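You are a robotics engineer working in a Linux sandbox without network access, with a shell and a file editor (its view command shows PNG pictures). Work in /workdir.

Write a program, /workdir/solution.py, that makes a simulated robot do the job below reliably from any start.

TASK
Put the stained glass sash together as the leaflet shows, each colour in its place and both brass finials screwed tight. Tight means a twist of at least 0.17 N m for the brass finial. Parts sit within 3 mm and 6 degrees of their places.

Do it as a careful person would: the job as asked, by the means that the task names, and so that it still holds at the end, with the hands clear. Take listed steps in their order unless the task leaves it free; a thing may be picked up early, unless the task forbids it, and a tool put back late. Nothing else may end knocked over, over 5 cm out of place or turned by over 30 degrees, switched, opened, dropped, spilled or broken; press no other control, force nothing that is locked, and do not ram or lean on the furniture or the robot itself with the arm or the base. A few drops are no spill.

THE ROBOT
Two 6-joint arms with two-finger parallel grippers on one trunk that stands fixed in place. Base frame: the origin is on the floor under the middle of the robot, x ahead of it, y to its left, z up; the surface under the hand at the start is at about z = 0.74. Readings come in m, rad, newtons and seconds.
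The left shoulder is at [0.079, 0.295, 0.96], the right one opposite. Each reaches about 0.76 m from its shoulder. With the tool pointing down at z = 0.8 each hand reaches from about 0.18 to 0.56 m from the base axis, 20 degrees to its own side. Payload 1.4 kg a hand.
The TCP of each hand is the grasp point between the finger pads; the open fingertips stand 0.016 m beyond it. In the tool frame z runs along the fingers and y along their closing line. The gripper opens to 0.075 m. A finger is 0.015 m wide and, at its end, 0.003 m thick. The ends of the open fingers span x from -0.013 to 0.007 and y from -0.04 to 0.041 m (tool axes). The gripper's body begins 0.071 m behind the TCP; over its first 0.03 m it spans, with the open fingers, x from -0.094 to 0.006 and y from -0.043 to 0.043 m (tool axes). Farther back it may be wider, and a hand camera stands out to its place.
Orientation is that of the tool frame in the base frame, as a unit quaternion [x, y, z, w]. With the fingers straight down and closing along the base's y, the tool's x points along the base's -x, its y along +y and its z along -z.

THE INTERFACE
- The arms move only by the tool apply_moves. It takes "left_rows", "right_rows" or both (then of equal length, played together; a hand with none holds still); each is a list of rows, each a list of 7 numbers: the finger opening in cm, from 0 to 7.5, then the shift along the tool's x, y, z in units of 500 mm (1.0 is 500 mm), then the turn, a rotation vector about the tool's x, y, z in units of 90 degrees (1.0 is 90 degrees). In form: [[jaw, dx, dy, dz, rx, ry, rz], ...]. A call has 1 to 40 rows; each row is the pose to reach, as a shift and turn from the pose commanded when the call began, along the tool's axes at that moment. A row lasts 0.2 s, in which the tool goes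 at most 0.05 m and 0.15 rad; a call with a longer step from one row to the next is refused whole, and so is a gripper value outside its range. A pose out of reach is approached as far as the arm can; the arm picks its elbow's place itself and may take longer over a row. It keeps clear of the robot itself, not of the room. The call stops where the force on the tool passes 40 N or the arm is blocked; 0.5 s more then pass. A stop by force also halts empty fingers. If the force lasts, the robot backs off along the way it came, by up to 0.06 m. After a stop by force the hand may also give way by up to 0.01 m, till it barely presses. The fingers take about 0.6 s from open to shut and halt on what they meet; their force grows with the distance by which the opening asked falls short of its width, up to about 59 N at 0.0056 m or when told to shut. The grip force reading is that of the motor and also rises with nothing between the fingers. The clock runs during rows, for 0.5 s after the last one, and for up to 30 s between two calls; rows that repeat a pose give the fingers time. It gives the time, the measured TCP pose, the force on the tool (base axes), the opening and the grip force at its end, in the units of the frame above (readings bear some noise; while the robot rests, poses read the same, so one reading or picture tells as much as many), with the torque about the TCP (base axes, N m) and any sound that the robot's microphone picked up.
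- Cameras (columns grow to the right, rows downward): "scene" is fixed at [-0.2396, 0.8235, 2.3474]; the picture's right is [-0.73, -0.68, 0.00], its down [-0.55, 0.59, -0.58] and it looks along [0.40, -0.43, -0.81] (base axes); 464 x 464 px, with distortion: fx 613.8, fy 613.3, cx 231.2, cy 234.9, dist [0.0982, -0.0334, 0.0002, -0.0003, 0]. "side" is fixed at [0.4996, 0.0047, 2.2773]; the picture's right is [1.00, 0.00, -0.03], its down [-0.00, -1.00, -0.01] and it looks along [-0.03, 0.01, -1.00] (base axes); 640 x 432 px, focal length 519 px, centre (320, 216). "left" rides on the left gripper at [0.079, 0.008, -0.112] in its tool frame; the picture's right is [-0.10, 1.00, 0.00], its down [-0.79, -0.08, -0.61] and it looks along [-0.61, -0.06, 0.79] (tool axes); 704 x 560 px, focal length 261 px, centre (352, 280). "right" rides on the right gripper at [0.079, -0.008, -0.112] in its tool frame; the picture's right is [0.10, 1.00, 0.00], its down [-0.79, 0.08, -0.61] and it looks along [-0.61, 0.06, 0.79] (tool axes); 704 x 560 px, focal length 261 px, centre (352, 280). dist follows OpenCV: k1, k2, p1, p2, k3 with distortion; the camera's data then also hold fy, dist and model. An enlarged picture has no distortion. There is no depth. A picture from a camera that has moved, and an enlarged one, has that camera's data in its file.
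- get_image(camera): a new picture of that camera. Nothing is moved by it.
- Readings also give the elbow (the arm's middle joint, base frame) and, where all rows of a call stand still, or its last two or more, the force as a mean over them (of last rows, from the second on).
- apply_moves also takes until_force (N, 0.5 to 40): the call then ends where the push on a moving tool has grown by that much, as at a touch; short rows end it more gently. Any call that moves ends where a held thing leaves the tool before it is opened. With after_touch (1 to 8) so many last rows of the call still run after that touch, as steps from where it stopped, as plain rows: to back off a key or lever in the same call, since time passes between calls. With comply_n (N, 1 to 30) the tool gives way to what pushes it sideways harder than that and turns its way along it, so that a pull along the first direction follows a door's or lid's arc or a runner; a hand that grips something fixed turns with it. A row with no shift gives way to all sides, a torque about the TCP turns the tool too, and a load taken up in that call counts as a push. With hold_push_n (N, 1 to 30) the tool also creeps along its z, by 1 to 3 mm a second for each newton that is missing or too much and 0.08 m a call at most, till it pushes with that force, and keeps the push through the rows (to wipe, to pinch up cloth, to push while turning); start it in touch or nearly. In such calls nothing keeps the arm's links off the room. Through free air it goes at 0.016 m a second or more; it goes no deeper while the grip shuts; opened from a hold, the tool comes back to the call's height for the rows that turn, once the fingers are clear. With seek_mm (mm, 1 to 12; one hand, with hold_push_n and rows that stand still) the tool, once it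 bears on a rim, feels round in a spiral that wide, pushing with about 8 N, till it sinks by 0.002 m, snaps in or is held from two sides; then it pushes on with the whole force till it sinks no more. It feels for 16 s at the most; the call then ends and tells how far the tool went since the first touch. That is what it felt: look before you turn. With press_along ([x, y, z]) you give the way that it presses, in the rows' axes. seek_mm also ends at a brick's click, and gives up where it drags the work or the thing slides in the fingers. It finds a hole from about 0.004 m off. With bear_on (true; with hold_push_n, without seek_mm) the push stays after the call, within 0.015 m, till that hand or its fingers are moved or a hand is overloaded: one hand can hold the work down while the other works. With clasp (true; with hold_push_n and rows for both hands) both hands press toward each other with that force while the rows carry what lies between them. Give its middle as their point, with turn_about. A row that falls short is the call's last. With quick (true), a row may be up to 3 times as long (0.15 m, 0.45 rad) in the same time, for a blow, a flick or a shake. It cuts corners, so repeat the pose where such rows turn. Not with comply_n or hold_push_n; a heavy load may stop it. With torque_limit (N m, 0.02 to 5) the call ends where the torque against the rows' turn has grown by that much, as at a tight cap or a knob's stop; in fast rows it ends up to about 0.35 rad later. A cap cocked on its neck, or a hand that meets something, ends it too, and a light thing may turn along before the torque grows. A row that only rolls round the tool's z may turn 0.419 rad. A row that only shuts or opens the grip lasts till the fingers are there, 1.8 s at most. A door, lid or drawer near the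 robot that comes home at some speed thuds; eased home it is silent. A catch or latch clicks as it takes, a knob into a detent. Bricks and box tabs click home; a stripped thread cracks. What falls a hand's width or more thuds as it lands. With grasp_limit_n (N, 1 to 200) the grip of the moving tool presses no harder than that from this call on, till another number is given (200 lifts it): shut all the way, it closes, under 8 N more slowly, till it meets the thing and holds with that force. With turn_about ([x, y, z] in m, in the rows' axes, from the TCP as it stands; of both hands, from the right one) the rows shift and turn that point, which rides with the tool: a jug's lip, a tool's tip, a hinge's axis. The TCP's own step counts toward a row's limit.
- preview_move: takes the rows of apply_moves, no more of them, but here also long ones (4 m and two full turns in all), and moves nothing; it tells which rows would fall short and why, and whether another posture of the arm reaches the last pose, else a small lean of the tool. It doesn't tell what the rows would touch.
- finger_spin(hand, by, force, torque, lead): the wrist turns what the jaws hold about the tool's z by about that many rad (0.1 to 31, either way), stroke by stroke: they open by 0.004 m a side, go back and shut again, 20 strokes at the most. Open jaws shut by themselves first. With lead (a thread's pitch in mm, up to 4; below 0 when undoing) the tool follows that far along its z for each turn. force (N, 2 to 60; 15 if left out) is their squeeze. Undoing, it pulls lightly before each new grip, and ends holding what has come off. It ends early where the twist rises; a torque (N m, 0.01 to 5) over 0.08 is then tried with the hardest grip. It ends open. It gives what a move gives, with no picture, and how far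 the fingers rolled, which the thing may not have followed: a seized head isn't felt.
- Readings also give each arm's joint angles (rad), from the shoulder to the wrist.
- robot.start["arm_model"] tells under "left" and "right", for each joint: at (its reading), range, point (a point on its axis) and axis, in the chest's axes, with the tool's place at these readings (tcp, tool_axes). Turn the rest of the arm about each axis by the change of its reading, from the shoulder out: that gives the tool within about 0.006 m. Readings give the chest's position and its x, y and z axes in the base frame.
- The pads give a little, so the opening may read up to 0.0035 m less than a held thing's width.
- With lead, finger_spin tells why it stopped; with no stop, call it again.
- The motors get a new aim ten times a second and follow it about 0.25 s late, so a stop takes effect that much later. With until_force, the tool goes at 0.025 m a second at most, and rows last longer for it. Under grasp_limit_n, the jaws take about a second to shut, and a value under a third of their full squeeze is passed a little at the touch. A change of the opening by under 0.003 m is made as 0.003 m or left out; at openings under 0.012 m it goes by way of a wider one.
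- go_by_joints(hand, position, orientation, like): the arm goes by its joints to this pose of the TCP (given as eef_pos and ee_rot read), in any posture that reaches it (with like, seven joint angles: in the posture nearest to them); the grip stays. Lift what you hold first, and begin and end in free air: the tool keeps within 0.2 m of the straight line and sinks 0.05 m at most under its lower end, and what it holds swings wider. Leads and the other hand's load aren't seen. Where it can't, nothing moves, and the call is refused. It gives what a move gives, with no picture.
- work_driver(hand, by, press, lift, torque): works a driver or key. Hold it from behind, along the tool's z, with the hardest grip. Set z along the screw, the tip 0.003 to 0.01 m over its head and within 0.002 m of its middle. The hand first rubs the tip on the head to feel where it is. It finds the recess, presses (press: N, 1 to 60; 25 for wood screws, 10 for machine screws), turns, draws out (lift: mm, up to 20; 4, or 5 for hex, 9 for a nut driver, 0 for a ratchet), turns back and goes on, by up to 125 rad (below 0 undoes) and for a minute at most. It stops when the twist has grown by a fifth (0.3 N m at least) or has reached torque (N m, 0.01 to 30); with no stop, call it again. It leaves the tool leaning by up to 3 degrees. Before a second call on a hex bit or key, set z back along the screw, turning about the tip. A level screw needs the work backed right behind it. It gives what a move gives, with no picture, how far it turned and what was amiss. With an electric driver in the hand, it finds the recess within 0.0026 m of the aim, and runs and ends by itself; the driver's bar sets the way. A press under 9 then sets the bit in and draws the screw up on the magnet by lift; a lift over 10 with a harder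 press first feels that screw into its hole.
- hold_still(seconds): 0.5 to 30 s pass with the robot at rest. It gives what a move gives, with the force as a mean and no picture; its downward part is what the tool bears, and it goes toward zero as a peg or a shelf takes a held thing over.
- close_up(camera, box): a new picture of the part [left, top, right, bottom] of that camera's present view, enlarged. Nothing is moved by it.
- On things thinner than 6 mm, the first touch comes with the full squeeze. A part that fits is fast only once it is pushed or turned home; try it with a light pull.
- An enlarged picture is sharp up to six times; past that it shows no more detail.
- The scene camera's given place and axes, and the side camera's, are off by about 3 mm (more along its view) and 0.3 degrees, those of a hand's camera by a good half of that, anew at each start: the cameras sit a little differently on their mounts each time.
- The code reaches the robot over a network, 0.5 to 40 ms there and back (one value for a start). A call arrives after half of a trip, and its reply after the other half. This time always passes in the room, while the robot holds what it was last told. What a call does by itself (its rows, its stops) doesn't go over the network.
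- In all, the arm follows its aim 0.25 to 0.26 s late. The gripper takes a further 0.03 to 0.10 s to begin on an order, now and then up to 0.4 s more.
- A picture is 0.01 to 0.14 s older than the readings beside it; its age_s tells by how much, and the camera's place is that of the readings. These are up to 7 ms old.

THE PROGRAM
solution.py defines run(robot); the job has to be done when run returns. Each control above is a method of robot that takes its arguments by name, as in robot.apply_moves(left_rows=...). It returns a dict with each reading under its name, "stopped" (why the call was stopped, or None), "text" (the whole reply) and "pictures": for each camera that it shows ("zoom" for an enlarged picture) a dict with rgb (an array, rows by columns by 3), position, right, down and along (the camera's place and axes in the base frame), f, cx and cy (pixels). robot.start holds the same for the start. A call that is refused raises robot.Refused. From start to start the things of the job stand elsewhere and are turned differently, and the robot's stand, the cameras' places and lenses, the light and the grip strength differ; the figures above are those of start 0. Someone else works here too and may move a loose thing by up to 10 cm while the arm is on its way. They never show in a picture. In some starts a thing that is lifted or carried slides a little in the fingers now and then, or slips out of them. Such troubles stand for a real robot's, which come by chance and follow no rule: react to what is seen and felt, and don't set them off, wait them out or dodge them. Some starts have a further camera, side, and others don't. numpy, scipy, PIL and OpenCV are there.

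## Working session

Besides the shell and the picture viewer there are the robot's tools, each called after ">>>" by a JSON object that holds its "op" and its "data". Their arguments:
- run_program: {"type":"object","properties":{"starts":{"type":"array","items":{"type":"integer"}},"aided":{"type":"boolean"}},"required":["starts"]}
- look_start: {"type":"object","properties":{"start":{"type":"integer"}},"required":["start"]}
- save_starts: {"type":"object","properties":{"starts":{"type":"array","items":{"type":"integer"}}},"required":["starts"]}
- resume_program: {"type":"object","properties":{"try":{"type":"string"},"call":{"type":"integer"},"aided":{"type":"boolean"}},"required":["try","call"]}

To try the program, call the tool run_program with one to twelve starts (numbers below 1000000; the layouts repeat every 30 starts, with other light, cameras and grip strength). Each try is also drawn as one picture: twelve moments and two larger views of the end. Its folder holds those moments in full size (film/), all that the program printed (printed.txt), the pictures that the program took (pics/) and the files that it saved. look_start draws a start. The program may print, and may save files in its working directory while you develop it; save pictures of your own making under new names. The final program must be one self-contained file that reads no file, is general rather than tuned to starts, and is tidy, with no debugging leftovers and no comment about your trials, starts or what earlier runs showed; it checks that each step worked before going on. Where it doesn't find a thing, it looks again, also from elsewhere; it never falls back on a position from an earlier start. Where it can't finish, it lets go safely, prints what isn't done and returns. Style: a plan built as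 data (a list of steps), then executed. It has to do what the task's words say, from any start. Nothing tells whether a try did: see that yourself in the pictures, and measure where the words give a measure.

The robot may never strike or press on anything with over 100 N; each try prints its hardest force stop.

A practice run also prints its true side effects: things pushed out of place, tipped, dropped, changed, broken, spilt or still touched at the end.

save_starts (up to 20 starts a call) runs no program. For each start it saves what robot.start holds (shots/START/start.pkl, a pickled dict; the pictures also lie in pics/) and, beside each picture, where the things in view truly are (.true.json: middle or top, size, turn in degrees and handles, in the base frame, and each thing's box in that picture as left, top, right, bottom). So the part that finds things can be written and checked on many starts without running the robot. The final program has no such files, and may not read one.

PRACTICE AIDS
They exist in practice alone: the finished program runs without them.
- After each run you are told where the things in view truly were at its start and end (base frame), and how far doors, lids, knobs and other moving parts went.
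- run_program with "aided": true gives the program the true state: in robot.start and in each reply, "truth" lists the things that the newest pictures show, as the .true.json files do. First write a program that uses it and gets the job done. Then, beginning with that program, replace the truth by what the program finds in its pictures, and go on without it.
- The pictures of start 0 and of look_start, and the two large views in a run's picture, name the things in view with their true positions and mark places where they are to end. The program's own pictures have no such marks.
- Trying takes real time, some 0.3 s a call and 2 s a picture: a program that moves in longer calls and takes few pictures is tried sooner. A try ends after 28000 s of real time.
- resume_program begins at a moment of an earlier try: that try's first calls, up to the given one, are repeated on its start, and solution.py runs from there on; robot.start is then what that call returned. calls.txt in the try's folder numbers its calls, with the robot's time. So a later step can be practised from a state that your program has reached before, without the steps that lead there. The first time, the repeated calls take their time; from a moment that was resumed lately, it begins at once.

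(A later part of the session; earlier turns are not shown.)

```bash
cd /workdir; cat src/a_geometry.py src/b_shapes.py src/c_model.py
```

```text
"""Assembles the stained glass sash.

The program keeps a model of the table top, with the pose of every part, of both hands and of the cameras in one
Kalman filter. Pictures correct the model by fitting the parts' edges; all moves are planned in the model.
"""
import contextlib
import itertools
from collections import namedtuple

import cv2
import numpy as np
from scipy.linalg import block_diag
from scipy.spatial import ConvexHull
from scipy.spatial.distance import cdist
from scipy.spatial.transform import Rotation

# ---------------------------------------------------------------------------------------------------------------------
# Geometry. Lengths are in metres, angles in radians; a pose is a 4 x 4 matrix, a twist a shift and a rotation vector.

MM, DEG = 0.001, np.pi / 180
X, Y, Z = np.eye(3)
TABLE_Z = 0.74


class Trouble(Exception):
    """A step did not work out."""


def unit(v):
    return v / np.maximum(np.linalg.norm(v, axis=-1, keepdims=True), 1e-12)


def skew(v):
    return np.array([[0, -v[2], v[1]], [v[2], 0, -v[0]], [-v[1], v[0], 0]])


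def shift(v):
    """The pose (or poses) that only shifts by v."""
    v = np.asarray(v, float)
    T = np.zeros(v.shape[:-1] + (4, 4)) + np.eye(4)
    T[..., :3, 3] = v
    return T


def turn(axis, angle):
    """The pose (or poses) that only turns about a unit axis."""
    angle = np.asarray(angle, float)[..., None, None]
    K = np.zeros((4, 4))
    K[:3, :3] = skew(axis)
    return np.eye(4) + np.sin(angle) * K + (1 - np.cos(angle)) * (K @ K)


def pose(position, rotation):
    T = shift(position)
    T[:3, :3] = rotation.as_matrix()
    return T


def inverse(T):
    out = np.zeros_like(T)
    out[..., :3, :3] = np.swapaxes(T[..., :3, :3], -1, -2)
    out[..., :3, 3] = -np.einsum("...ji,...j->...i", T[..., :3, :3], T[..., :3, 3])
    out[..., 3, 3] = 1
    return out


def apply(T, points):
    """Points (n x 3) carried by a pose, or by each of many poses."""
    return np.asarray(points, float) @ np.swapaxes(T[..., :3, :3], -1, -2) + T[..., None, :3, 3]


def as_pose(twist):
    return pose(twist[:3], Rotation.from_rotvec(twist[3:]))


def as_twist(T):
    return np.r_[T[:3, 3], Rotation.from_matrix(T[:3, :3]).as_rotvec()]


def adjoint(T):
    """Carries a twist from the axes of T to the outer axes."""
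    R = T[:3, :3]
    return np.block([[R, skew(T[:3, 3]) @ R], [np.zeros((3, 3)), R]])


def between(A, B, count):
    """Poses on the straight way from A (left out) to B."""
    step = as_twist(inverse(A) @ B)
    return np.array([A @ as_pose(step * (k + 1) / count) for k in range(count)])


def grid(*axes):
    return np.array(list(itertools.product(*axes)), float)


# ---------------------------------------------------------------------------------------------------------------------
# Kinematics of the arms, for one set of joint angles or for many at once.

SIDE = {"left": 1.0, "right": -1.0}
JOINT_LOW = np.array([-2.583, -1.536, 0.3, -1.536, 0.035, -2.059])
JOINT_HIGH = np.array([3.019, 2.059, 3.054, 1.536, 3.107, 2.059])
JOINT_ZERO = np.array([0, 0, 0, 0, np.pi / 2, 0])
LINKS = np.array([[0.02, 0, 0], [0, 0, 0.264], [-0.06, 0, 0.245], [0, 0, 0.074], [0, 0, 0], [0.044, 0, 0.1663]])
ARM_MASSES = [(1, LINKS[1] / 2, 1.2), (2, LINKS[2] / 2, 1.0), (3, LINKS[3] / 2, 0.85), (5, [0, 0, 0.066], 0.6)]


def arm_base(hand):
    return np.array([0.06, 0.3 * SIDE[hand], 0.96])


def joint_axes(hand):
    return np.array([-SIDE[hand] * Z, Y, Y, Y, -SIDE[hand] * X, -SIDE[hand] * Z])


def chain(hand, q):
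    """The poses of the six links, each at its joint, and last that of the tool."""
    T, poses = shift(arm_base(hand)), []
    for j, axis in enumerate(joint_axes(hand)):
        poses.append(T @ turn(axis, q[..., j] - JOINT_ZERO[j]))
        T = poses[-1] @ shift(LINKS[j])
    return np.stack(poses + [T], axis=-3)


def joint_twists(hand, links):
    """The twist that a turn of each joint gives the tool (6 x 6, in base axes about the base's origin)."""
    axes = np.einsum("...jab,jb->...ja", links[..., :6, :3, :3], joint_axes(hand))
    return np.swapaxes(np.concatenate([np.cross(links[..., :6, :3, 3], axes), axes], axis=-1), -1, -2)


def joints_for(hand, T):
    """The joint angles, elbow up, that put the tool at T; NaN where T is too far away."""
    side, R = SIDE[hand], T[..., :3, :3]
    wrist = T[..., :3, 3] - R @ LINKS[5] - arm_base(hand)
    heading = np.arctan2(wrist[..., 1], wrist[..., 0])
    R = turn(Z, -heading)[..., :3, :3] @ R
    pitch = np.arctan2(R[..., 0, 2], R[..., 2, 2]) % (2 * np.pi)
    lean = np.arcsin(np.clip(R[..., 1, 2], -1, 1))
    roll = np.arctan2(R[..., 1, 0], R[..., 1, 1])
    out = np.hypot(wrist[..., 0], wrist[..., 1]) - LINKS[0, 0] - LINKS[3, 2] * np.sin(pitch)
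    up = wrist[..., 2] - LINKS[3, 2] * np.cos(pitch)
    upper, fore = np.linalg.norm(LINKS[1:3], axis=1)
    cos = (out ** 2 + up ** 2 - upper ** 2 - fore ** 2) / (2 * upper * fore)
    bend = np.arccos(np.where(np.abs(cos) <= 1, cos, np.nan))
    shoulder = np.arctan2(out, up) - np.arctan2(fore * np.sin(bend), upper + fore * cos)
    elbow = bend + np.arctan2(-LINKS[2, 0], LINKS[2, 2])
    return np.stack([-side * heading, shoulder, elbow, pitch - shoulder - elbow, np.pi / 2 + side * lean, -side * roll], -1)


def gravity_load(hand, links, masses):
    """The torque at each joint from masses, each given as link, centre and kg."""
    axes = np.einsum("...jab,jb->...ja", links[..., :6, :2, :3], joint_axes(hand))
    load = np.zeros(axes.shape[:-1])
    for k, centre, mass in masses:
        lever = apply(links[..., k, :, :], [centre]) - links[..., :6, :3, 3]
        load += (np.arange(6) <= k) * 9.81 * mass * (axes[..., 1] * lever[..., 0] - axes[..., 0] * lever[..., 1])
    return load


# ---------------------------------------------------------------------------------------------------------------------
# The shapes of the parts. Their sizes are given in mm; each stands on its own origin, with its length along x.

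TABLE, WOOD, BRASS, RED, GREEN, BLUE, YELLOW, PAPER, STEEL, HOLE, UNKNOWN = range(11)
COLOURS = np.array([[85, 115, 138], [155, 100, 58], [170, 130, 40], [170, 30, 30], [20, 125, 60], [30, 60, 160],
                    [205, 145, 15], [205, 195, 182], [140, 140, 140], [35, 22, 12], [0, 0, 0]], float)
GLASS = {"red": RED, "green": GREEN, "blue": BLUE, "yellow": YELLOW}
RAIL_TOP, STILE_TOP, STUD_TOP, STUD_X, MORTISE_X, BAY_X, RACK_PITCH = 26, 163, 195, 136, 43.7, 87.4, 60


class Solids:
    """A union of convex solids, each given by its corners."""

    def __init__(self, clouds):
        self.hulls = [ConvexHull(cloud) for cloud in clouds]
        planes = [np.unique(np.round(hull.equations, 7) + 0.0, axis=0) for hull in self.hulls]
        self.planes, self.firsts = np.vstack(planes), np.cumsum([0] + [len(p) for p in planes[:-1]])

    def distance(self, points):
        """How far each point lies outside, at least; below zero it lies inside."""
        heights = points @ self.planes[:, :3].T + self.planes[:, 3]
        return np.maximum.reduceat(heights, self.firsts, axis=1).min(axis=1)

    def hits(self, origin, rays):
        """Where each ray first enters, as a multiple of the ray; infinite where it misses."""
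        slope = rays @ self.planes[:, :3].T
        t = -(self.planes[:, :3] @ origin + self.planes[:, 3]) / np.where(np.abs(slope) < 1e-12, 1e-12, slope)
        enter = np.maximum.reduceat(np.where(slope <= -1e-12, t, -np.inf), self.firsts, axis=1)
        leave = np.minimum.reduceat(np.where(slope > -1e-12, t, np.inf), self.firsts, axis=1)
        return np.where((enter < leave) & (leave > 0), enter, np.inf).min(axis=1)

    def edges(self):
        """Each edge as its two ends, the normals of its two faces and the number of its solid."""
        for k, hull in enumerate(self.hulls):
            for face, (corners, beside) in enumerate(zip(hull.simplices, hull.neighbors)):
                for opposite, other in enumerate(beside):
                    n1, n2 = hull.equations[[face, other], :3]
                    if other > face and n1 @ n2 < 0.99999:
                        yield (*hull.points[np.delete(corners, opposite)], n1, n2, k)


def along(a, b, spacing):
    count = max(1, int(np.linalg.norm(b - a) / spacing))
    return a + (np.arange(count)[:, None] + 0.5) / count * (b - a)


class Shape(Solids):
    """A part: its solids, a rough hull to keep clear of, and points along the edges that can show in a picture."""

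    def __init__(self, material, solids, steel=(), holes=(), doubt=0.08, spacing=1.5):
        clouds = [np.asarray(cloud) * MM for cloud in (*solids, *steel)]
        super().__init__(clouds)
        self.material, self.doubt, self.spacing = material, doubt * MM, spacing * MM
        self.rough = Solids([cloud if len(cloud) <= 8 else bounding_box(cloud) for cloud in clouds])
        self.box = bounding_box(np.vstack(clouds))
        self.centre, self.radius = self.box.mean(axis=0), np.linalg.norm(np.ptp(self.box, axis=0)) / 2
        inner = np.random.default_rng(0).uniform(self.box[0], self.box[-1], (4000, 3))
        self.inner = inner[self.distance(inner) < 0][:int(30 + 400 * self.radius)]
        self.skin = np.vstack([[a, *along(a, b, 8 * MM), b] for a, b, *_ in self.rough.edges()])
        self.skin = self.skin[np.unique(np.round(self.skin / (3 * MM)), axis=0, return_index=True)[1]]
        edges = [(a, b, n1, n2, material if k < len(solids) else STEEL) for a, b, n1, n2, k in self.edges()]
        for rim in holes:
            edges += [(a, b, Z, np.cross(Z, unit(b - a)), HOLE) for a, b in zip(rim * MM, np.roll(rim, -1, axis=0) * MM)]
        rows = np.array([[*point, *unit(b - a), *n1, *n2, kind, number] for number, (a, b, n1, n2, kind) in enumerate(edges)
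                         for point in along(a, b, self.spacing)])
        rows = rows[(rows[:, 12] == HOLE) | self.is_crease(rows[:, :3], rows[:, 3:6], rows[:, 6:9])]
        self.points, self.tangents, self.normals1, self.normals2 = (rows[:, i:i + 3] for i in (0, 3, 6, 9))
        self.materials, self.edge_numbers = rows[:, 12:].astype(int).T
        self.rounded = np.sum(self.normals1 * self.normals2, axis=1) > 0.85

    def is_crease(self, points, tangents, normals):
        """Tells the true edges from those that lie inside the part, or flat in one of its faces."""
        across = np.cross(tangents, normals)
        inside = sum(self.distance(points + 0.2 * MM * (np.cos(a) * normals + np.sin(a) * across)) < 0
                     for a in (np.arange(32) + 0.5) * np.pi / 16)
        return (inside != 16) & (inside < 29)


def bounding_box(points):
    return grid(*zip(points.min(axis=0), points.max(axis=0)))


def span(width, middle=0.0):
    return middle - width / 2, middle + width / 2


def lathe(profile, x=0.0, sides=16):
    return np.array([[x + r * np.cos(a), r * np.sin(a), z] for r, z in profile for a in np.arange(sides) * 2 * np.pi / sides])


def prism(xs, section):
    return np.array([[x, y, z] for x in xs for y, z in section])


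def slab(length, width, height, radius):
    """A board with rounded edges."""
    ball = lathe([(radius * np.cos(a), radius * np.sin(a)) for a in np.arange(-90, 91, 30) * DEG], sides=8)
    return np.vstack([ball + c for c in grid(span(length - 2 * radius), span(width - 2 * radius), (radius, height - radius))])


def cheeks(xs, foot, top):
    """The two walls of a groove for the glass, with its wider mouth at the top."""
    return [prism(xs, [(s * 2.5, foot), (s * 12, foot), (s * 12, top), (s * 4.5, top), (s * 2.5, top - 3.3)]) for s in (-1, 1)]


def make_shapes():
    frame = [slab(326, 70, 8, 3.5), grid(span(306), span(40), (8, RAIL_TOP))]
    upright = [grid(span(10), span(16), (0, 17)), grid(span(10), span(24), (17, 154)),
               lathe([(4.3, 154), (4.3, 159), (1.6, 164)])]
    cross_bar = [grid(span(65.7), span(6.7), (3.3, 10.7)), grid(span(76), span(4), span(7.2, 7))]
    rack = [slab(90, 170, 6, 2.9)]
    for s in (-1, 1):
        frame += [grid((s * 126.1, s * 148), span(24), (RAIL_TOP, STILE_TOP)), *cheeks((s * 121.1, s * 126.1), RAIL_TOP, STILE_TOP)]
        upright += cheeks((s * 5, s * 10), 17, 154)
        cross_bar.append(prism(span(65.7), [(s * y, z) for y, z in ((10, 0), (10, 14), (4.7, 14), (3.35, 10.7), (3.35, 3.3), (4.7, 0))]))
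        rack += [grid(span(89.6), span(7.1, k * RACK_PITCH + s * 6.35), (6, 19.5)) for k in (-1, 0, 1)]
    studs = [lathe([(3, STILE_TOP), (3, STUD_TOP - 1), (2, STUD_TOP)], s * STUD_X, 12) for s in (-1, 1)]
    mortises = [grid(span(10.4, s * MORTISE_X), span(16.5), [RAIL_TOP])[[0, 2, 3, 1]] for s in (-1, 1)]
    sockets = [grid(span(11), span(17, s * 35), [22.7])[[0, 2, 3, 1]] for s in (-1, 1)]
    bores = [lathe([(r, 20)], s * x) for s in (-1, 1) for r, x in ((3.5, STUD_X), (4.5, MORTISE_X))]
    finial = [lathe([(12.5, 0), (12.5, 14.4)], sides=24), lathe([(12.4, 14.4), (9.7, 20.8), (3.75, 25.6)], sides=24),
              lathe([(3.75, 25.6), (1, 32)], sides=12)]
    leaflet = [prism(span(420), [(0, 0), (3, 0), (148, 274), (151, 274)]), grid(span(420), (0, 200), (0, 2))]
    return {"frame": Shape(WOOD, frame, studs, mortises), "upright": Shape(WOOD, upright), "cross bar": Shape(WOOD, cross_bar),
            "head rail": Shape(WOOD, [grid(span(306), span(30), (0, 20))], holes=bores),
            "finial": Shape(BRASS, finial, doubt=0.2), "rack": Shape(WOOD, rack, spacing=3),
            "block": Shape(WOOD, [slab(60, 130, 6, 2.9), grid(span(60), span(130), (6, 22.7))], holes=sockets, doubt=0.2, spacing=3),
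            "leaflet": Shape(PAPER, leaflet, spacing=20),
            **{name + " pane": Shape(glass, [grid(span(76), span(4), (0, 64))]) for name, glass in GLASS.items()}}


SHAPES = make_shapes()

# The robot as balls (x, y, z, radius). A finger is a wedge: straight on the camera's side, slanted on the other.
FINGER_Z = [-58, -51, -46, -37, -21, 0, 16]
FINGER_BACK, FINGER_THICKNESS, FINGER_FRONT = [-97, -97, -80, -60, -40, -19, -5], [38, 36, 32, 26, 18, 10, 3], 8


def finger_balls():
    balls = []
    for z in (14.5, 11, 7, 2, -4, -12, -21, -31, -42):
        radius, back = np.interp(z, FINGER_Z, FINGER_THICKNESS) / 2, np.interp(z, FINGER_Z, FINGER_BACK)
        xs = np.linspace(back + 1.3 * radius, FINGER_FRONT - radius, int((FINGER_FRONT - back) / radius / 1.3))
        balls += [[x, radius, z, radius] for x in xs]
    for z in np.arange(10, -52, -5):
        balls += [[np.interp(z, FINGER_Z, FINGER_BACK) + 2, 1.5, z, 1.5], [FINGER_FRONT - 1.5, 1.5, z, 1.5]]
    return np.array(balls + [[x, y, -58, 9] for x in np.linspace(-92, 0, 7) for y in (9, 29)]) * MM


FINGER_BALLS = finger_balls()
HAND_BALLS = np.vstack([grid(np.linspace(-88, -3, 5), (-31, -10, 10, 31), [-75], [16]), grid([-44], [0], (-110, -140), [36]),
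                        [[-80, 0, -100, 20]]]) * MM
CAMERA_BALLS = np.vstack([grid(np.arange(-5, 70, 14), [0], [-122], [9]), [[88, 0, -122, 23]]]) * MM
ARM_BALLS = {1: grid([0], [0], np.linspace(53, 264, 5), [50]) * MM,
             2: np.vstack([[-30, 0, 0, 45], grid([-60], [0], np.linspace(30, 245, 7), [38])]) * MM,
             3: np.array([[0, 0, 37, 40], [0, 0, 74, 40], [-45, 0, 40, 30], [-70, 0, 72, 45], [-76, 0, 98, 27]]) * MM}
SHUT_HAND = np.vstack([FINGER_BALLS, FINGER_BALLS * [1, -1, 1, 1], HAND_BALLS, CAMERA_BALLS])
SPREAD = np.outer(np.sign(SHUT_HAND[:, 1]) * (np.arange(len(SHUT_HAND)) < 2 * len(FINGER_BALLS)), [0, 0.5, 0, 0])
COARSE = np.flatnonzero((SHUT_HAND[:, 3] > 8 * MM) | (SHUT_HAND[:, 2] > 0.012))


def hand_balls(opening):
    """The balls of a hand in the tool's axes, for one opening or for many."""
    return SHUT_HAND + np.multiply.outer(opening, SPREAD)


def arm_balls(links):
    """The centres and radii of the balls that make up an arm without its hand."""
    centres = [apply(links[..., k, :, :], balls[:, :3]) for k, balls in ARM_BALLS.items()]
    return np.concatenate(centres, axis=-2), np.concatenate([balls[:, 3] for balls in ARM_BALLS.values()])


# ---------------------------------------------------------------------------------------------------------------------
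# The model: bodies whose poses hang on each other, and the filter that holds the corrections to these poses.

class Filter:
    def __init__(self):
        self.mean, self.covariance = np.zeros(0), np.zeros((0, 0))

    def extend(self, sigma):
        """Adds unknowns with these standard deviations and gives their places."""
        size, more = len(self.mean), len(sigma)
        self.mean, self.covariance = np.pad(self.mean, (0, more)), np.pad(self.covariance, (0, more))
        self.fade(slice(size, size + more), 0, np.diag(np.square(sigma)))
        return slice(size, size + more)

    def fade(self, places, keep, noise):
        """Keeps that share of some unknowns, and adds noise to them."""
        self.mean[places] *= keep
        self.covariance[places] *= keep
        self.covariance[:, places] *= keep
        self.covariance[places, places] += noise


def doubt(shifts, turns):
    """The standard deviations of a twist, from mm and degrees."""
    return np.r_[np.broadcast_to(shifts, 3) * MM, np.broadcast_to(turns, 3) * DEG]


class Body:
    """A part or a camera. Its pose is held relative to what carries it: the table (None), another body or a hand."""

    def __init__(self, filter_, kind, carrier, local, sigma):
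        self.filter, self.kind, self.carrier, self.local, self.places = filter_, kind, carrier, local, filter_.extend(sigma)

    def __str__(self):
        return self.kind

    @property
    def shape(self):
        return SHAPES[self.kind]

    def relative(self):
        return self.local @ as_pose(self.filter.mean[self.places])

    def pose(self):
        return self.carrier.pose() @ self.relative() if self.carrier else self.relative()

    def centre(self):
        return apply(self.pose(), [self.shape.centre])[0]

    def jacobian(self):
        """The twist of the body for a change of each unknown."""
        J = self.carrier.jacobian() if self.carrier else np.zeros((6, len(self.filter.mean)))
        J[:, self.places] += adjoint(self.carrier.pose() @ self.local if self.carrier else self.local)
        return J

    def put(self, carrier, local, sigma):
        """Starts afresh from a new pose."""
        self.carrier, self.local = carrier, local
        self.filter.fade(self.places, 0, np.diag(np.square(sigma)))

    def loosen(self, sigma, pivot=None):
        """Allows that the body has moved, by a twist about its centre or about a pose given in its axes."""
        spread = adjoint(as_pose(self.filter.mean[self.places]) @ (shift(self.shape.centre) if pivot is None else pivot)) * sigma
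        self.filter.fade(self.places, 1, spread @ spread.T)

    def rides_on(self, other):
        return self is other or isinstance(self.carrier, Body) and self.carrier.rides_on(other)


def table_doubt(T, slide, yaw):
    """The doubt, in its own axes, of a body that rests on the table."""
    vertical = np.abs(T[2, :3]) > 0.7
    return doubt(np.where(vertical, 0.02, slide), np.where(vertical, yaw, 0.01))


# ---------------------------------------------------------------------------------------------------------------------
# Seeing: the edges of the bodies are looked for near where the model has them, from coarse to fine.

SEEN_WELL, SEEN_AT_ALL, FINEST = 0.24, 0.15, 0.8


class View:
    def __init__(self, picture, camera):
        self.camera, self.f, self.rgb = camera, picture["f"], np.ascontiguousarray(picture["rgb"])
        self.middle, self.size = np.array([picture["cx"], picture["cy"]]) - 0.5, np.array(self.rgb.shape[1::-1])

    def project(self, points):
        """Pixels and depths of points of the room."""
        local = apply(inverse(self.camera.pose()), points)
        return local[..., :2] / np.maximum(local[..., 2:], 1e-3) * self.f + self.middle, local[..., 2]

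    def shows(self, pixels, depths):
        return (depths > 0.03) & np.all((pixels > 4) & (pixels < self.size - 5), axis=-1)

    def rays(self, pixels):
        return np.column_stack([(pixels - self.middle) / self.f, np.ones(len(pixels))]) @ self.camera.pose()[:3, :3].T


class Camera(Body):
    def __init__(self, filter_, name, arm, picture, sigma):
        T = pose(picture["position"], Rotation.from_matrix(np.column_stack([picture[k] for k in ("right", "down", "along")])))
        super().__init__(filter_, name, arm, inverse(chain(name, arm.q)[6]) @ T if arm else T, sigma)
        self.whole, self.table_colour = View(picture, self), None


def ball_hits(origin, rays, balls):
    """Where each ray first meets one of the balls, as a multiple of the ray."""
    centres, length = balls[:, :3] - origin, np.linalg.norm(rays, axis=1, keepdims=True)
    ahead = rays @ centres.T / length
    inside = balls[:, 3] ** 2 - np.sum(centres ** 2, axis=1) + ahead ** 2
    return np.where((inside > 0) & (ahead > 0), ahead - np.sqrt(np.abs(inside)), np.inf).min(axis=1) / length[:, 0]


class Outline:
    """The edges of one body that one view should show, and the changes of colour found across them."""

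    def __init__(self, view, body, scene, plain):
        self.view, self.body = view, body
        shape, T, C = body.shape, body.pose(), view.camera.pose()
        points = apply(T, shape.points)
        pixels, depths = view.project(points)
        sight = shape.points - apply(inverse(T), [C[:3, 3]])
        front1, front2 = (np.sum(normals * sight, axis=1) < 0 for normals in (shape.normals1, shape.normals2))
        chosen = np.flatnonzero(view.shows(pixels, depths) & np.where(shape.rounded, front1 != front2, front1 | front2))
        if len(chosen):
            pitch = shape.spacing * view.f / np.median(depths[chosen])
            chosen = chosen[::max(1, int(4 / pitch), len(chosen) // 900)]
        rays = points[chosen] - C[:3, 3]
        chosen = chosen[scene.cast(view.camera, rays)[0] > 1 - 0.7 * MM / np.linalg.norm(rays, axis=1)]
        tangents = view.project(points[chosen] + 0.1 * MM * shape.tangents[chosen] @ T[:3, :3].T)[0] - pixels[chosen]
        usable = np.linalg.norm(tangents, axis=1) * depths[chosen] / view.f > 0.03 * MM
        normals = unit(tangents) @ [[0, 1], [-1, 0]]
        before, after = (scene.cast(view.camera, view.rays(pixels[chosen] + s * normals))[1] for s in (-2, 2))
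        change = COLOURS[after] - COLOURS[before]
        change -= change.mean(axis=1, keepdims=True)
        signed = (np.linalg.norm(change, axis=1) > 35) & (before != UNKNOWN) & (after != UNKNOWN) & (shape.materials[chosen] < STEEL)
        hole = shape.materials[chosen] == HOLE
        inward = view.project(points[chosen] + 0.1 * MM * shape.normals2[chosen] @ T[:3, :3].T)[0] - pixels[chosen]
        change[hole] = np.sign(np.sum(inward * normals, axis=1))[hole, None] * (COLOURS[HOLE] - COLOURS[WOOD])
        signed |= hole
        usable &= signed | plain
        chosen, self.normals, self.change, self.signed = (a[usable] for a in (chosen, normals, unit(change), signed))
        self.pixels, self.scale = pixels[chosen], view.f / depths[chosen]
        self.edges = np.unique(shape.edge_numbers[chosen], return_inverse=True)[1]
        slope = -np.sum(self.normals * (self.pixels - view.middle), axis=1) / view.f
        push = np.column_stack([self.normals, slope]) * self.scale[:, None] @ C[:3, :3].T @ T[:3, :3]
        self.rows = np.hstack([push, np.cross(shape.points[chosen], push)])
        self.jacobian = adjoint(inverse(T)) @ (body.jacobian() - view.camera.jacobian())

    def spread(self):
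        """By how many pixels the edges may lie off."""
        covariance = self.jacobian @ self.body.filter.covariance @ self.jacobian.T
        return np.sqrt(np.percentile(np.sum(self.rows @ covariance * self.rows, axis=1), 80))

    def probe(self, sigma):
        """Finds the three strongest changes of colour across each edge point."""
        steps = np.arange(-int(2 * sigma) - 4, int(2 * sigma) + 5)
        profile = 0.0
        for aside in (-2, 0, 2):
            at = (self.pixels + aside * self.normals @ [[0, 1], [-1, 0]])[:, None] + steps[:, None] * self.normals[:, None]
            profile += cv2.remap(self.view.rgb, at.astype(np.float32), None, cv2.INTER_LINEAR, None, cv2.BORDER_REPLICATE) / 3
        slope = profile[:, 2:] - profile[:, :-2]
        score = np.where(self.signed[:, None], np.einsum("nsc,nc->ns", slope, self.change), np.linalg.norm(slope, axis=2) / 2)
        a, b, c = score[:, :-2], score[:, 1:-1], score[:, 2:]
        offsets = steps[2:-2] + np.clip((a - c) / np.minimum(a - 2 * b + c, -1e-6) / 2, -0.5, 0.5)
        strengths = np.where((b > a) & (b >= c) & (b > 3), b * b / (b * b + 144), 0)
        best = np.argsort(-strengths, axis=1)[:, :3]
        self.offsets, self.strengths = np.take_along_axis(offsets, best, 1), np.take_along_axis(strengths, best, 1)
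        self.sigma = sigma

    def evidence(self, twist):
        """What the edges near a twist of the body say of it, as information matrix and vector; each edge may be biased."""
        likely = self.strengths * np.exp(-((self.offsets - (self.rows @ twist)[:, None]) / self.sigma) ** 2 / 2)
        total = likely.sum(axis=1)
        offsets, self.weights = np.sum(likely * self.offsets, axis=1) / (total + 1e-9), total / (total + 0.3)
        weights = self.weights / self.sigma ** 2 / 2
        table = np.column_stack([self.rows, offsets])
        sums = np.stack([np.bincount(self.edges, weights * column) for column in table.T], axis=1)
        bias = (self.body.shape.doubt * self.scale.mean()) ** 2 + (0.3 * self.sigma) ** 2
        joint = table.T * weights @ table - sums.T / (np.bincount(self.edges, weights) + 1 / bias) @ sums
        return joint[:6, :6], joint[:6, 6]

    def coverage(self):
        """How well the edges that were found, and all of them, fix each direction; those between colours count the most."""
        ways = unit(self.rows[:, :3])
        weighted = ways.T * np.where(self.signed, 1, 0.2)
        return np.array([weighted * self.weights @ ways, weighted @ ways])


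def support(coverage):
    """The share of the edges that were found, in the direction for which it is least."""
    found, expected = coverage
    floor = (0.01 * np.trace(expected) + 2) * np.eye(3)
    return np.linalg.eigvals(np.linalg.solve(expected + floor, found + floor * np.trace(found) / np.trace(expected))).real.min()


def certainty(supports, body):
    """From 1 on, a body counts as seen. Brass mirrors the wood and the fingers near it, and so shows fewer edges there."""
    return supports.get(body, 0) / (SEEN_AT_ALL if body.kind == "finial" and body.carrier else SEEN_WELL)


def fit(scene, views, bodies, within=np.inf):
    """Corrects the model by the edges of these bodies in these views; tells for each body in sight how well it fits."""
    state, prior = scene.filter, scene.filter.mean.copy()
    sigmas = {}
    for view, body in itertools.product(views, [body for body in bodies if body.kind != "leaflet"]):
        outline = Outline(view, body, scene, True)
        if len(outline.rows) >= 12:
            sigmas[view, body] = np.clip(min(1.3 * outline.spread(), within * outline.scale.mean()), 2 * FINEST, 30)
    supports = {}
    while sigmas:
        outlines = [Outline(view, body, scene, sigma < 4) for (view, body), sigma in sigmas.items()]
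        outlines = [outline for outline in outlines if len(outline.rows) >= 8]
        for outline in outlines:
            outline.probe(sigmas[outline.view, outline.body])
        last = max(sigmas.values()) <= FINEST
        twists = [np.zeros(6)] * len(outlines)
        start = state.mean.copy()
        for round_ in range(6):
            found = [outline.evidence(twist) for outline, twist in zip(outlines, twists)]
            if last and round_ == 4:
                supports = {body: support(sum(outline.coverage() for outline in outlines if outline.body is body))
                            for body in {outline.body for outline in outlines}}
                found = [pair for pair, outline in zip(found, outlines) if supports[outline.body] > SEEN_AT_ALL]
                outlines = [outline for outline in outlines if supports[outline.body] > SEEN_AT_ALL]
            if not outlines:
                state.mean, gain = prior.copy(), None
                break
            H = np.vstack([outline.jacobian for outline in outlines])
            A, b = block_diag(*[matrix for matrix, _ in found]), np.concatenate([vector for _, vector in found])
            HP = H @ state.covariance
            gain = np.linalg.solve(np.eye(len(b)) + HP @ H.T @ A, HP).T
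            state.mean = prior + gain @ (b - A @ H @ (prior - start))
            twists = (H @ (state.mean - start)).reshape(-1, 6)
        if last:
            if gain is not None:
                covariance = state.covariance - gain @ A @ HP
                state.covariance = (covariance + covariance.T) / 2
            break
        sigmas = {pair: max(FINEST, 0.5 * sigma) for pair, sigma in sigmas.items()}
    return supports
```

```bash
cd /workdir; cat src/d_arm.py src/e_scene.py
```

```text
# ---------------------------------------------------------------------------------------------------------------------
# An arm. Its true pose differs from the readings by the joints' offsets, sag and play, by a twist of the whole that the joints
# take up, and by a twist of the tool; the filter learns them all. Its joints trail their aim by their friction, which each
# move allows for.

FRICTION = np.array([3.5, 11, 8, 6.5, 7.5, 7]) / 1000
SMALLEST_STEP = np.array([0.4, 4, 3, 3, 4, 4]) / 1000
PLAY = np.array([2.9, 0, 0, 0, 0.9, 0.8]) / 1000
SAG = np.array([0, 0.6, 0.9, 10, 22, 10]) / 1000
USUAL_ERRORS = np.r_[[0, 0.008, 0, 0, 0, 0], SAG, PLAY, [0, 0, 0.8 * MM, 0, -1 * DEG, 0], np.zeros(6)]
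ARM_DOUBT = np.r_[[0.01, 0.008, 0.01, 0.04, 0.03, 0.04], SAG * [0, 0.5, 0.6, 0.2, 0.2, 0.4], PLAY * 0.3, doubt(1, [0.15, 0.45, 0.1]), doubt(2.5, 0.3)]
DRIFT_DOUBT = doubt(1.2, 0.3)
ERROR_PACE = 0.012
JOINT_MARGIN = np.array([0.05, 0.05, 0.25, 0.03, 0.3, 0.05])
STIFFNESS = np.array([80, 80, 80, 40, 12, 12])
OPEN = 0.075


class Stopped(Trouble):
    """A move ended before its time."""


def strides(hand, path):
    """The length of each step of a path of joint angles, with a turn of 3 rad counting as a metre."""
    tools = chain(hand, path)[:, 6]
    steps = inverse(tools[:-1]) @ tools[1:]
    turns = np.maximum(Rotation.from_matrix(steps[:, :3, :3]).magnitude(), np.abs(np.diff(path, axis=0)).max(axis=1))
    return np.maximum(np.linalg.norm(steps[:, :3, 3], axis=1), turns / 3) + 1e-9


def error_twists(hand, q, slack, masses):
    """The twist that each of an arm's errors gives its tool."""
    links = chain(hand, q)
    joints = joint_twists(hand, links)
    return np.hstack([joints, joints * gravity_load(hand, links, masses), -joints * slack, np.eye(6), adjoint(links[6])])


def error_coupling(hand):
    """Pointing down in the middle of its range, a hand is where it reads: the arm as a whole is shifted by what its errors add there."""
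    middle = np.array([0.4, 0.3 * SIDE[hand], 0.9])
    shifts = (adjoint(shift(-middle)) @ error_twists(hand, joints_for(hand, shift(middle) @ turn(Y, np.pi)), 0, ARM_MASSES))[:3]
    coupling, others = np.eye(len(ARM_DOUBT)), np.r_[:18, 21:24]
    coupling[18:21, others] = -shifts[:, others]
    return coupling


class Arm:
    def __init__(self, robot, filter_, hand):
        self.robot, self.filter, self.hand, self.other, self.remembered, self.burden = robot, filter_, hand, None, {}, []
        self.places, self.drift, self.coupling = filter_.extend(ARM_DOUBT), filter_.extend(DRIFT_DOUBT), error_coupling(hand)
        self.q, self.slack = np.delete(robot.start[hand + "_joint angles"], 2), np.zeros(6)
        self.read(robot.start)
        self.aim, self.jaw, self.lags, self.astray = self.q, OPEN, np.array([-FRICTION, FRICTION]), True
        self.camera = Camera(filter_, hand, self, robot.start["pictures"][hand], doubt(1.3, 0.2))

    def __str__(self):
        return self.hand + " hand"

    def read(self, reply):
        """Takes the joint angles from a reply, refined by the tool's position, which is given more finely."""
        q = np.delete(reply[self.hand + "_joint angles"], 2)
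        links = chain(self.hand, q)
        J = (adjoint(shift(-links[6, :3, 3])) @ joint_twists(self.hand, links))[:3]
        q += J.T @ np.linalg.solve(J @ J.T + 0.02 * np.eye(3), reply[self.hand + "_eef_pos"] - links[6, :3, 3])
        keep = np.exp(-np.linalg.norm(q - self.q) / 0.4)
        self.filter.fade(self.drift, keep, (1 - keep ** 2) * np.diag(DRIFT_DOUBT ** 2))
        self.slack = np.clip(self.slack + (q - self.q) / np.maximum(PLAY, 1e-6), -1, 1)
        self.q, self.width, self.reply = q, reply[self.hand + "_grip_width"], reply

    def call(self, control, **arguments):
        """Calls a control of the robot and reads both arms, as the idle one creeps, too."""
        try:
            reply = getattr(self.robot, control)(**arguments)
        except self.robot.Refused as refusal:
            raise Trouble(f"a move of the {self} was refused: {refusal}") from refusal
        self.read(reply)
        self.other.read(reply)
        return reply

    def errors(self):
        """The joints' offsets, sag and play, and the twists of the whole arm and of the tool."""
        *errors, tool = np.split(self.coupling @ (USUAL_ERRORS + self.filter.mean[self.places]), 5)
        return *errors, tool + self.filter.mean[self.drift]

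    def deflection(self, q):
        """What has to be added to read joint angles. It grows steeply as the elbow gets straight."""
        (offset, sag, play, whole, _), links = self.errors(), chain(self.hand, q)
        taken_up = np.linalg.solve(joint_twists(self.hand, links), np.broadcast_to(whole, q.shape)[..., None])[..., 0]
        return offset + sag * gravity_load(self.hand, links, ARM_MASSES + self.burden) - play * self.slack + taken_up

    def links(self, q):
        links = chain(self.hand, q + self.deflection(q))
        links[..., 6, :, :] = links[..., 6, :, :] @ as_pose(self.errors()[-1])
        return links

    def present(self):
        """The true poses of the links as the arm stands."""
        key = self.q.tobytes() + self.filter.mean[self.places.start:self.drift.stop].tobytes()
        if key not in self.remembered:
            self.remembered = {key: self.links(self.q)}
        return self.remembered[key]

    def pose(self):
        return self.present()[6]

    def jacobian(self):
        """It is taken at the read angles, so that a second look from the same place seems to tell nothing new."""
        J, twists = np.zeros((6, len(self.filter.mean))), error_twists(self.hand, self.q, self.slack, ARM_MASSES + self.burden)
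        J[:, self.places], J[:, self.drift] = twists @ self.coupling, twists[:, -6:]
        return J

    def mistrust(self):
        """Allows that the arm's errors are somewhat other than learnt so far."""
        self.filter.fade(self.places, 1, np.diag(np.square(0.25 * ARM_DOUBT)))
        self.filter.fade(self.drift, 1, np.diag(np.square(3 * DRIFT_DOUBT)))

    def solve(self, T, margin=1.0):
        """The read joint angles at which the tool truly is at T; NaN where the arm can't get there."""
        (offset, _, _, whole, tool), wanted = self.errors(), T.reshape(-1, 4, 4)
        q, aims, rest = np.full((len(wanted), 6), np.nan), wanted, np.arange(len(wanted))
        for _ in range(5):
            guess = joints_for(self.hand, inverse(as_pose(whole)) @ aims @ inverse(as_pose(tool))) - offset
            near = np.all((guess > JOINT_LOW - 0.03) & (guess < JOINT_HIGH + 0.03), axis=1)
            rest, guess, reached = rest[near], guess[near], self.links(guess[near])[:, 6]
            done = np.linalg.norm((reached - wanted[rest]) * [0.1, 0.1, 0.1, 1], axis=(1, 2)) < 0.3 * MM
            q[rest[done]] = guess[done]
            rest, aims = rest[~done], (wanted[rest] @ inverse(reached) @ aims[near])[~done]
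            if not len(rest):
                break
        inside = np.all((q > JOINT_LOW + margin * JOINT_MARGIN) & (q < JOINT_HIGH - margin * JOINT_MARGIN), axis=1)
        return np.where(inside[:, None], q, np.nan).reshape(T.shape[:-2] + (6,))

    def balls(self, q=None, which=COARSE):
        """The balls that make up the arm as it stands, or in another posture."""
        hand, links = hand_balls(self.width)[which], self.present() if q is None else self.links(q)
        return np.vstack([np.column_stack([apply(links[6], hand[:, :3]), hand[:, 3]]), np.column_stack(arm_balls(links))])

    def send(self, aims, **options):
        """Moves the aim through these joint angles, a row for each."""
        starts = np.vstack([self.aim, aims[:-1]])
        counts = np.ceil(strides(self.hand, np.vstack([self.aim, aims])) / (0.14 if options.get("quick") else 0.047)).astype(int)
        aims = np.vstack([np.linspace(start, aim, count + 1)[1:] for start, aim, count in zip(starts, aims, counts)])
        for part in np.array_split(aims, (len(aims) + 39) // 40):
            steps = inverse(chain(self.hand, self.aim)[6]) @ chain(self.hand, part)[:, 6]
            rows = [[100 * self.jaw, *(as_twist(step) / np.repeat([0.5, np.pi / 2], 3)).tolist()] for step in steps]
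            self.call("apply_moves", **{self.hand + "_rows": rows}, **options)
            self.aim = part[-1]
            if self.reply["stopped"] or "out of reach" in self.reply["text"]:
                self.aim, self.astray = self.q, True
                raise Stopped(f"the {self} was stopped: {self.reply['stopped'] or 'out of reach'}")

    def resume(self):
        """After a stop the aim isn't known exactly; a move by the joints, in free air, sets it anew."""
        T = chain(self.hand, self.q)[6]
        aim = self.q
        with contextlib.suppress(Trouble):
            self.call("go_by_joints", hand=self.hand, position=T[:3, 3].tolist(), like=np.insert(self.q, 2, 0).tolist(),
                      orientation=Rotation.from_matrix(T[:3, :3]).as_quat().tolist())
            self.aim, self.astray = aim, False

    def follow(self, path, pace, learn=True, **options):
        """Goes along a path of joint angles from where the arm is, by about pace a row at the most. It goes slower where
        the deflection changes much, as that follows only slowly."""
        path = np.vstack([self.q, path])
        changes = np.abs(np.diff(self.deflection(path), axis=0)).max(axis=1)
        effort = np.r_[0, np.cumsum(np.maximum(strides(self.hand, path) / pace, changes / ERROR_PACE))]
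        count = int(np.ceil(effort[-1])) + 2 * (effort[-1] > 2)
        speeds = np.minimum(1, np.minimum(np.arange(count) + 1, count - np.arange(count)) / 2.5)
        stations = np.column_stack([np.interp(np.cumsum(speeds) / speeds.sum() * effort[-1], effort, joint) for joint in path.T])
        droop = gravity_load(self.hand, chain(self.hand, stations), self.burden) / STIFFNESS
        start, lag, aims = self.q, self.aim - self.q + droop[0], stations - droop
        for aim, step in zip(aims, np.diff(stations, axis=0, prepend=[start])):
            lag = np.clip(lag + 8 * step, *self.lags)
            aim += lag
        self.send(np.clip(aims, JOINT_LOW + 0.005, JOINT_HIGH - 0.005), **options)
        if learn:
            way = stations[-1] - stations[max(0, count - 4)] if count > 3 else stations[-1] - start
            asked = np.array([way < -SMALLEST_STEP, way > SMALLEST_STEP])
            self.lags += asked * 0.4 * np.clip(self.aim - self.q + droop[-1] - self.lags, -FRICTION, FRICTION)
            self.lags = self.lags.mean(axis=0) + np.outer([-1, 1], np.maximum(np.diff(self.lags, axis=0)[0] / 2, 0.5 * FRICTION))

    def trace(self, tools, pace, learn=True, **options):
        """Goes through poses of the tool."""
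        path = self.solve(tools, margin=0.2)
        if np.isnan(path[-1]).any():
            raise Trouble(f"the {self} can't reach that far")
        self.follow(path[~np.isnan(path).any(axis=1)], pace, learn, **options)

    def glide(self, T, pace=0.012, learn=True):
        """Goes in a straight line."""
        self.trace(between(self.pose(), T, 12), pace, learn)

    def steer(self, T, point=(0, 0, 0), yaw_weight=0.04, pace=0.004, learn=True):
        """Takes a short step to T. Joints that would have too little to do stay; the others keep the point over its place."""
        here, there = apply(self.pose(), [point])[0], apply(T, [point])[0]
        weights = np.array([1, 1, 0.15, 0.04, 0.04, yaw_weight])
        error = weights * np.r_[there - here, as_twist(T @ inverse(self.pose()))[3:]]
        twists = np.array([as_twist(moved) / 1e-4 for moved in self.links(self.q + 1e-4 * np.eye(6))[:, 6] @ inverse(self.pose())])
        J = weights[:, None] * (adjoint(shift(-here)) @ twists.T)
        free = np.ones(6, bool)
        for _ in range(3):
            step = np.linalg.solve((J * free).T @ (J * free) + 1e-5 * np.eye(6), (J * free).T @ error)
            free &= (np.abs(step) > SMALLEST_STEP) & (self.q + step > JOINT_LOW + FRICTION) & (self.q + step < JOINT_HIGH - FRICTION)
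        if free.any():
            self.follow([self.q + free * (step + PLAY * (np.sign(step) - self.slack))], pace, learn)

    def press(self, force, point):
        """Pushes with a force at a point of the tool, for a moment, and lets the tool go where it is pushed."""
        at = apply(self.pose(), [point])[0]
        torques = (adjoint(shift(-at)) @ joint_twists(self.hand, self.present()))[:3].T @ force
        rest = self.q - gravity_load(self.hand, self.present(), self.burden) / STIFFNESS + self.lags.mean(axis=0)
        self.send(rest + np.outer([0.5, 1, 1], torques / STIFFNESS))

    def miss(self, T, point=(0, 0, 0)):
        """The way that a point of the tool still has to go."""
        return apply(T, [point])[0] - apply(self.pose(), [point])[0]

    def grip(self, opening, force=200):
        self.jaw = min(opening, OPEN)
        self.send(self.aim[None], grasp_limit_n=force)


# ---------------------------------------------------------------------------------------------------------------------
# The scene: what stands where, what a ray meets, and how far a hand stays from it all.

FAR, ARMS_APART = 0.03, 0.045
ROBOT_BODY = Solids([grid((-0.25, 0.187), (-0.415, 0.415), (0, 0.925)), grid((-0.2, 0.03), span(0.16), (0.9, 2)),
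                     *[grid(span(0.12, 0.06), span(0.12, 0.3 * side), (0.9, 1.02)) for side in SIDE.values()]])


class NoWay(Trouble):
    """No free path was found."""


class Scene:
    def __init__(self, robot):
        self.filter, self.bodies, self.table = Filter(), [], None
        self.arms = [Arm(robot, self.filter, hand) for hand in SIDE]
        self.arms[0].other, self.arms[1].other = self.arms[::-1]

    def add(self, kind, carrier, local, sigma):
        self.bodies.append(Body(self.filter, kind, carrier, local, sigma))
        return self.bodies[-1]

    def save(self):
        return self.filter.mean.copy(), self.filter.covariance.copy(), [(body, body.carrier, body.local) for body in self.bodies]

    def restore(self, saved):
        self.filter.mean, self.filter.covariance, self.bodies = saved[0].copy(), saved[1].copy(), [body for body, _, _ in saved[2]]
        for body, carrier, local in saved[2]:
            body.carrier, body.local = carrier, local

    def all(self, kind):
        return [body for body in self.bodies if body.kind == kind]

    def held(self, arm):
        return next((body for body in self.bodies if body.carrier is arm), None)

    def poses(self, without=()):
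        """Where the bodies stand, leaving out some of them with all that they carry."""
        return {body: body.pose() for body in self.bodies if not any(body.rides_on(other) for other in without)}

    def inside_table(self, points):
        """How far within the table's rim points lie."""
        if self.table is None:
            return np.ones(points.shape[:-1])
        return -(points[..., :2] @ self.table[:, :2].T + self.table[:, 2]).max(axis=-1)

    def cast(self, camera, rays):
        """How far each ray from a camera gets, as a multiple of the ray, and the material that it meets."""
        origin = camera.pose()[:3, 3]
        nearest = (TABLE_Z - 2 * MM - origin[2]) / np.minimum(rays[:, 2], -1e-6)
        material = np.where(self.inside_table(origin + nearest[:, None] * rays) > 0, TABLE, UNKNOWN)
        if not len(rays):
            return nearest, material
        for body, T in self.poses().items():
            ball = np.r_[apply(T, [body.shape.centre])[0], body.shape.radius]
            near = np.flatnonzero((ball_hits(origin, rays, ball[None]) < nearest) | (np.linalg.norm(ball[:3] - origin) < ball[3]))
            if len(near):
                t = body.shape.hits(apply(inverse(T), [origin])[0], rays[near] @ T[:3, :3])
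                material[near[t < nearest[near]]] = body.shape.material
                nearest[near] = np.minimum(nearest[near], t)
        for arm in self.arms:
            balls = arm.balls(which=slice(None))
            balls[:, 3] += 1.5 * MM if arm.camera is camera else 3 * MM
            t = ball_hits(origin, rays, balls[np.linalg.norm(balls[:, :3] - origin, axis=1) > balls[:, 3] + 0.02])
            material[t < nearest] = UNKNOWN
            nearest = np.minimum(nearest, t)
        return nearest, material


def gaps(points, radii, standing):
    """For each set of balls (sets x balls x 3), the least gap to the standing bodies; FAR at the most."""
    least = np.full(len(points), FAR)
    radii = np.broadcast_to(radii, points.shape[:2])
    low = np.nonzero(points[..., 2] - radii < max([apply(T, b.shape.box)[:, 2].max() for b, T in standing.items()], default=0) + FAR)
    sets, points, radii = low[0], points[low], radii[low]
    for body, T in standing.items():
        box = apply(T, body.shape.box)
        near = np.flatnonzero(np.abs(points[:, 1] - box[:, 1].mean()) < np.ptp(box[:, 1]) / 2 + radii + FAR)
        near = near[np.all(np.abs(points[near] - box.mean(axis=0)) < np.ptp(box, axis=0) / 2 + radii[near, None] + FAR, axis=1)]
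        if len(near):
            np.minimum.at(least, sets[near], body.shape.rough.distance(apply(inverse(T), points[near])) - radii[near])
    return least


def hand_gaps(arm, q, opening, standing, table_allowance=0.0):
    """For each posture, the least gap between the arm and the bodies, the table or the robot's own body."""
    links = arm.links(q)
    centres, radii = arm_balls(links)
    points, radii = np.concatenate([apply(links[:, 6], hand_balls(opening)[..., :3]), centres], axis=1), np.r_[SHUT_HAND[:, 3], radii]
    own = ROBOT_BODY.distance(points[:, COARSE].reshape(-1, 3)).reshape(len(q), -1) - radii[COARSE]
    table = points[..., 2] - radii - TABLE_Z + table_allowance
    return np.min([gaps(points, radii, standing), own.min(axis=1), table.min(axis=1)], axis=0)


def arm_gaps(arm, q, balls, load=np.zeros((0, 3))):
    """For each posture, the least gap between the arm with its load and the balls of the other arm."""
    links, hand = arm.links(q), np.vstack([hand_balls(arm.width)[COARSE], np.pad(load[::6], ((0, 0), (0, 1)), constant_values=0.01)])
    centres, radii = arm_balls(links)
    points, radii = np.concatenate([apply(links[:, 6], hand[:, :3]), centres], axis=1), np.r_[hand[:, 3], radii]
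    nearest = (cdist(points.reshape(-1, 3), balls[:, :3]) - balls[:, 3]).min(axis=1)
    return (nearest.reshape(len(q), -1) - radii).min(axis=1)


def load_points(scene, body):
    """Points on a body and on all that it carries, in its own axes."""
    back = inverse(body.pose())
    return np.vstack([apply(back @ other.pose(), other.shape.skin) for other in scene.bodies if other.rides_on(body)])


def way_out(tools):
    """The direction in which a hand leaves a grasp: between straight up and straight back."""
    return unit(Z - tools[..., :3, 2])


def joint_line(a, b):
    return np.linspace(a, b, int(np.abs(b - a) @ [30, 30, 25, 18, 18, 10]) + 2)[1:]


def connect(ends, samples, is_free):
    """Grows a tree of free routes from either end toward each sample, till both reach one; gives that route, or None."""
    def grow(tree, target):
        route = min(tree, key=lambda route: np.linalg.norm(route[-1] - target))
        line = joint_line(route[-1], target)
        free = np.r_[is_free(line), False].argmin()
        if free == len(line) or free > 3:
            tree.append(route + [line[-1 if free == len(line) else free - 2]])
            return tree[-1]
        return route

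    trees = [[[end]] for end in ends]
    for sample, (first, second) in itertools.product(samples, (trees, trees[::-1])):
        route = grow(first, sample)
        rest = grow(second, route[-1])
        if np.allclose(rest[-1], route[-1]):
            return (route + rest[-2::-1])[::1 if first is trees[0] else -1]
    return None


def straightened(route, is_free):
    """A route with its corners cut, in small steps."""
    path = np.vstack([route[0], *[joint_line(a, b) for a, b in zip(route, route[1:])]])
    for share in (1, 0.8, 0.6, 0.45, 0.3, 0.2, 0.12) if len(route) > 2 else ():
        for at in np.linspace(0, 1 - share, int(2.2 / share) - 1):
            a, b = (round(part * (len(path) - 1)) for part in (at, at + share))
            line = joint_line(path[a], path[b])
            if len(line) < b - a - 1 and is_free(line).all():
                path = np.vstack([path[:a + 1], line, path[b + 1:]])
    return path[1:]


def find_path(scene, arm, goal):
    """A path of joint angles to the goal that keeps a margin from everything, or as much of it as its ends do."""
    held, balls, random = scene.held(arm), arm.other.balls(), np.random.default_rng(0)
    standing = scene.poses([held] if held else [])
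    load = apply(held.relative(), load_points(scene, held)) if held else np.zeros((0, 3))

    def room(q):
        least = np.minimum(hand_gaps(arm, q, arm.width, standing), arm_gaps(arm, q, balls, load) - ARMS_APART + 0.012)
        if held:
            points = apply(arm.links(q)[:, 6], load)
            own = ROBOT_BODY.distance(points.reshape(-1, 3)).reshape(len(q), -1).min(axis=1)
            least = np.min([least, gaps(points, 0, standing), own, points[..., 2].min(axis=1) - TABLE_Z], axis=0)
        return least

    def is_free(q):
        needed = np.min([room_there + 2.5 * margin * np.linalg.norm(q - end, axis=1) for end, room_there in zip(ends, end_rooms)], axis=0)
        return room(q) > np.minimum(margin, needed)

    def samples(count):
        yield goal
        tools = arm.links(ends)[:, 6]
        postures = np.vstack([arm.solve(shift(length * way) @ tools) for length in (0.03, 0.06, 0.12) for way in (Z, way_out(tools))])
        for spread in np.linspace(0.15, 0.5, count):
            postures = postures[~np.isnan(postures).any(axis=1)]
            yield from postures[is_free(postures)] if len(postures) else ()
            middles = arm.q + random.uniform(-0.3, 1.3, (8, 1)).clip(0, 1) * (goal - arm.q)
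            raised = arm.solve(shift(random.uniform([-0.1, -0.1, 0.03], [0.1, 0.1, 0.25], (8, 3))) @ arm.links(middles)[:, 6])
            scattered = middles + spread * (random.normal(size=(8, 6)) * [0.7, 0.7, 0.7, 0.7, 0.5, 0.7] - [0, 1, 0.3, 0, 0, 0])
            postures = np.vstack([raised[:4], np.clip(scattered, JOINT_LOW + JOINT_MARGIN, JOINT_HIGH - JOINT_MARGIN)])

    ends = np.array([arm.q, goal])
    end_rooms = room(ends) - 2 * MM
    for margin, count in ((0.02, 6), (0.012, 8), (0.006, 20)):
        route = connect(ends, samples(count), is_free)
        if route:
            return straightened(route, is_free)
    raise NoWay(f"the {arm} finds no free way")
```

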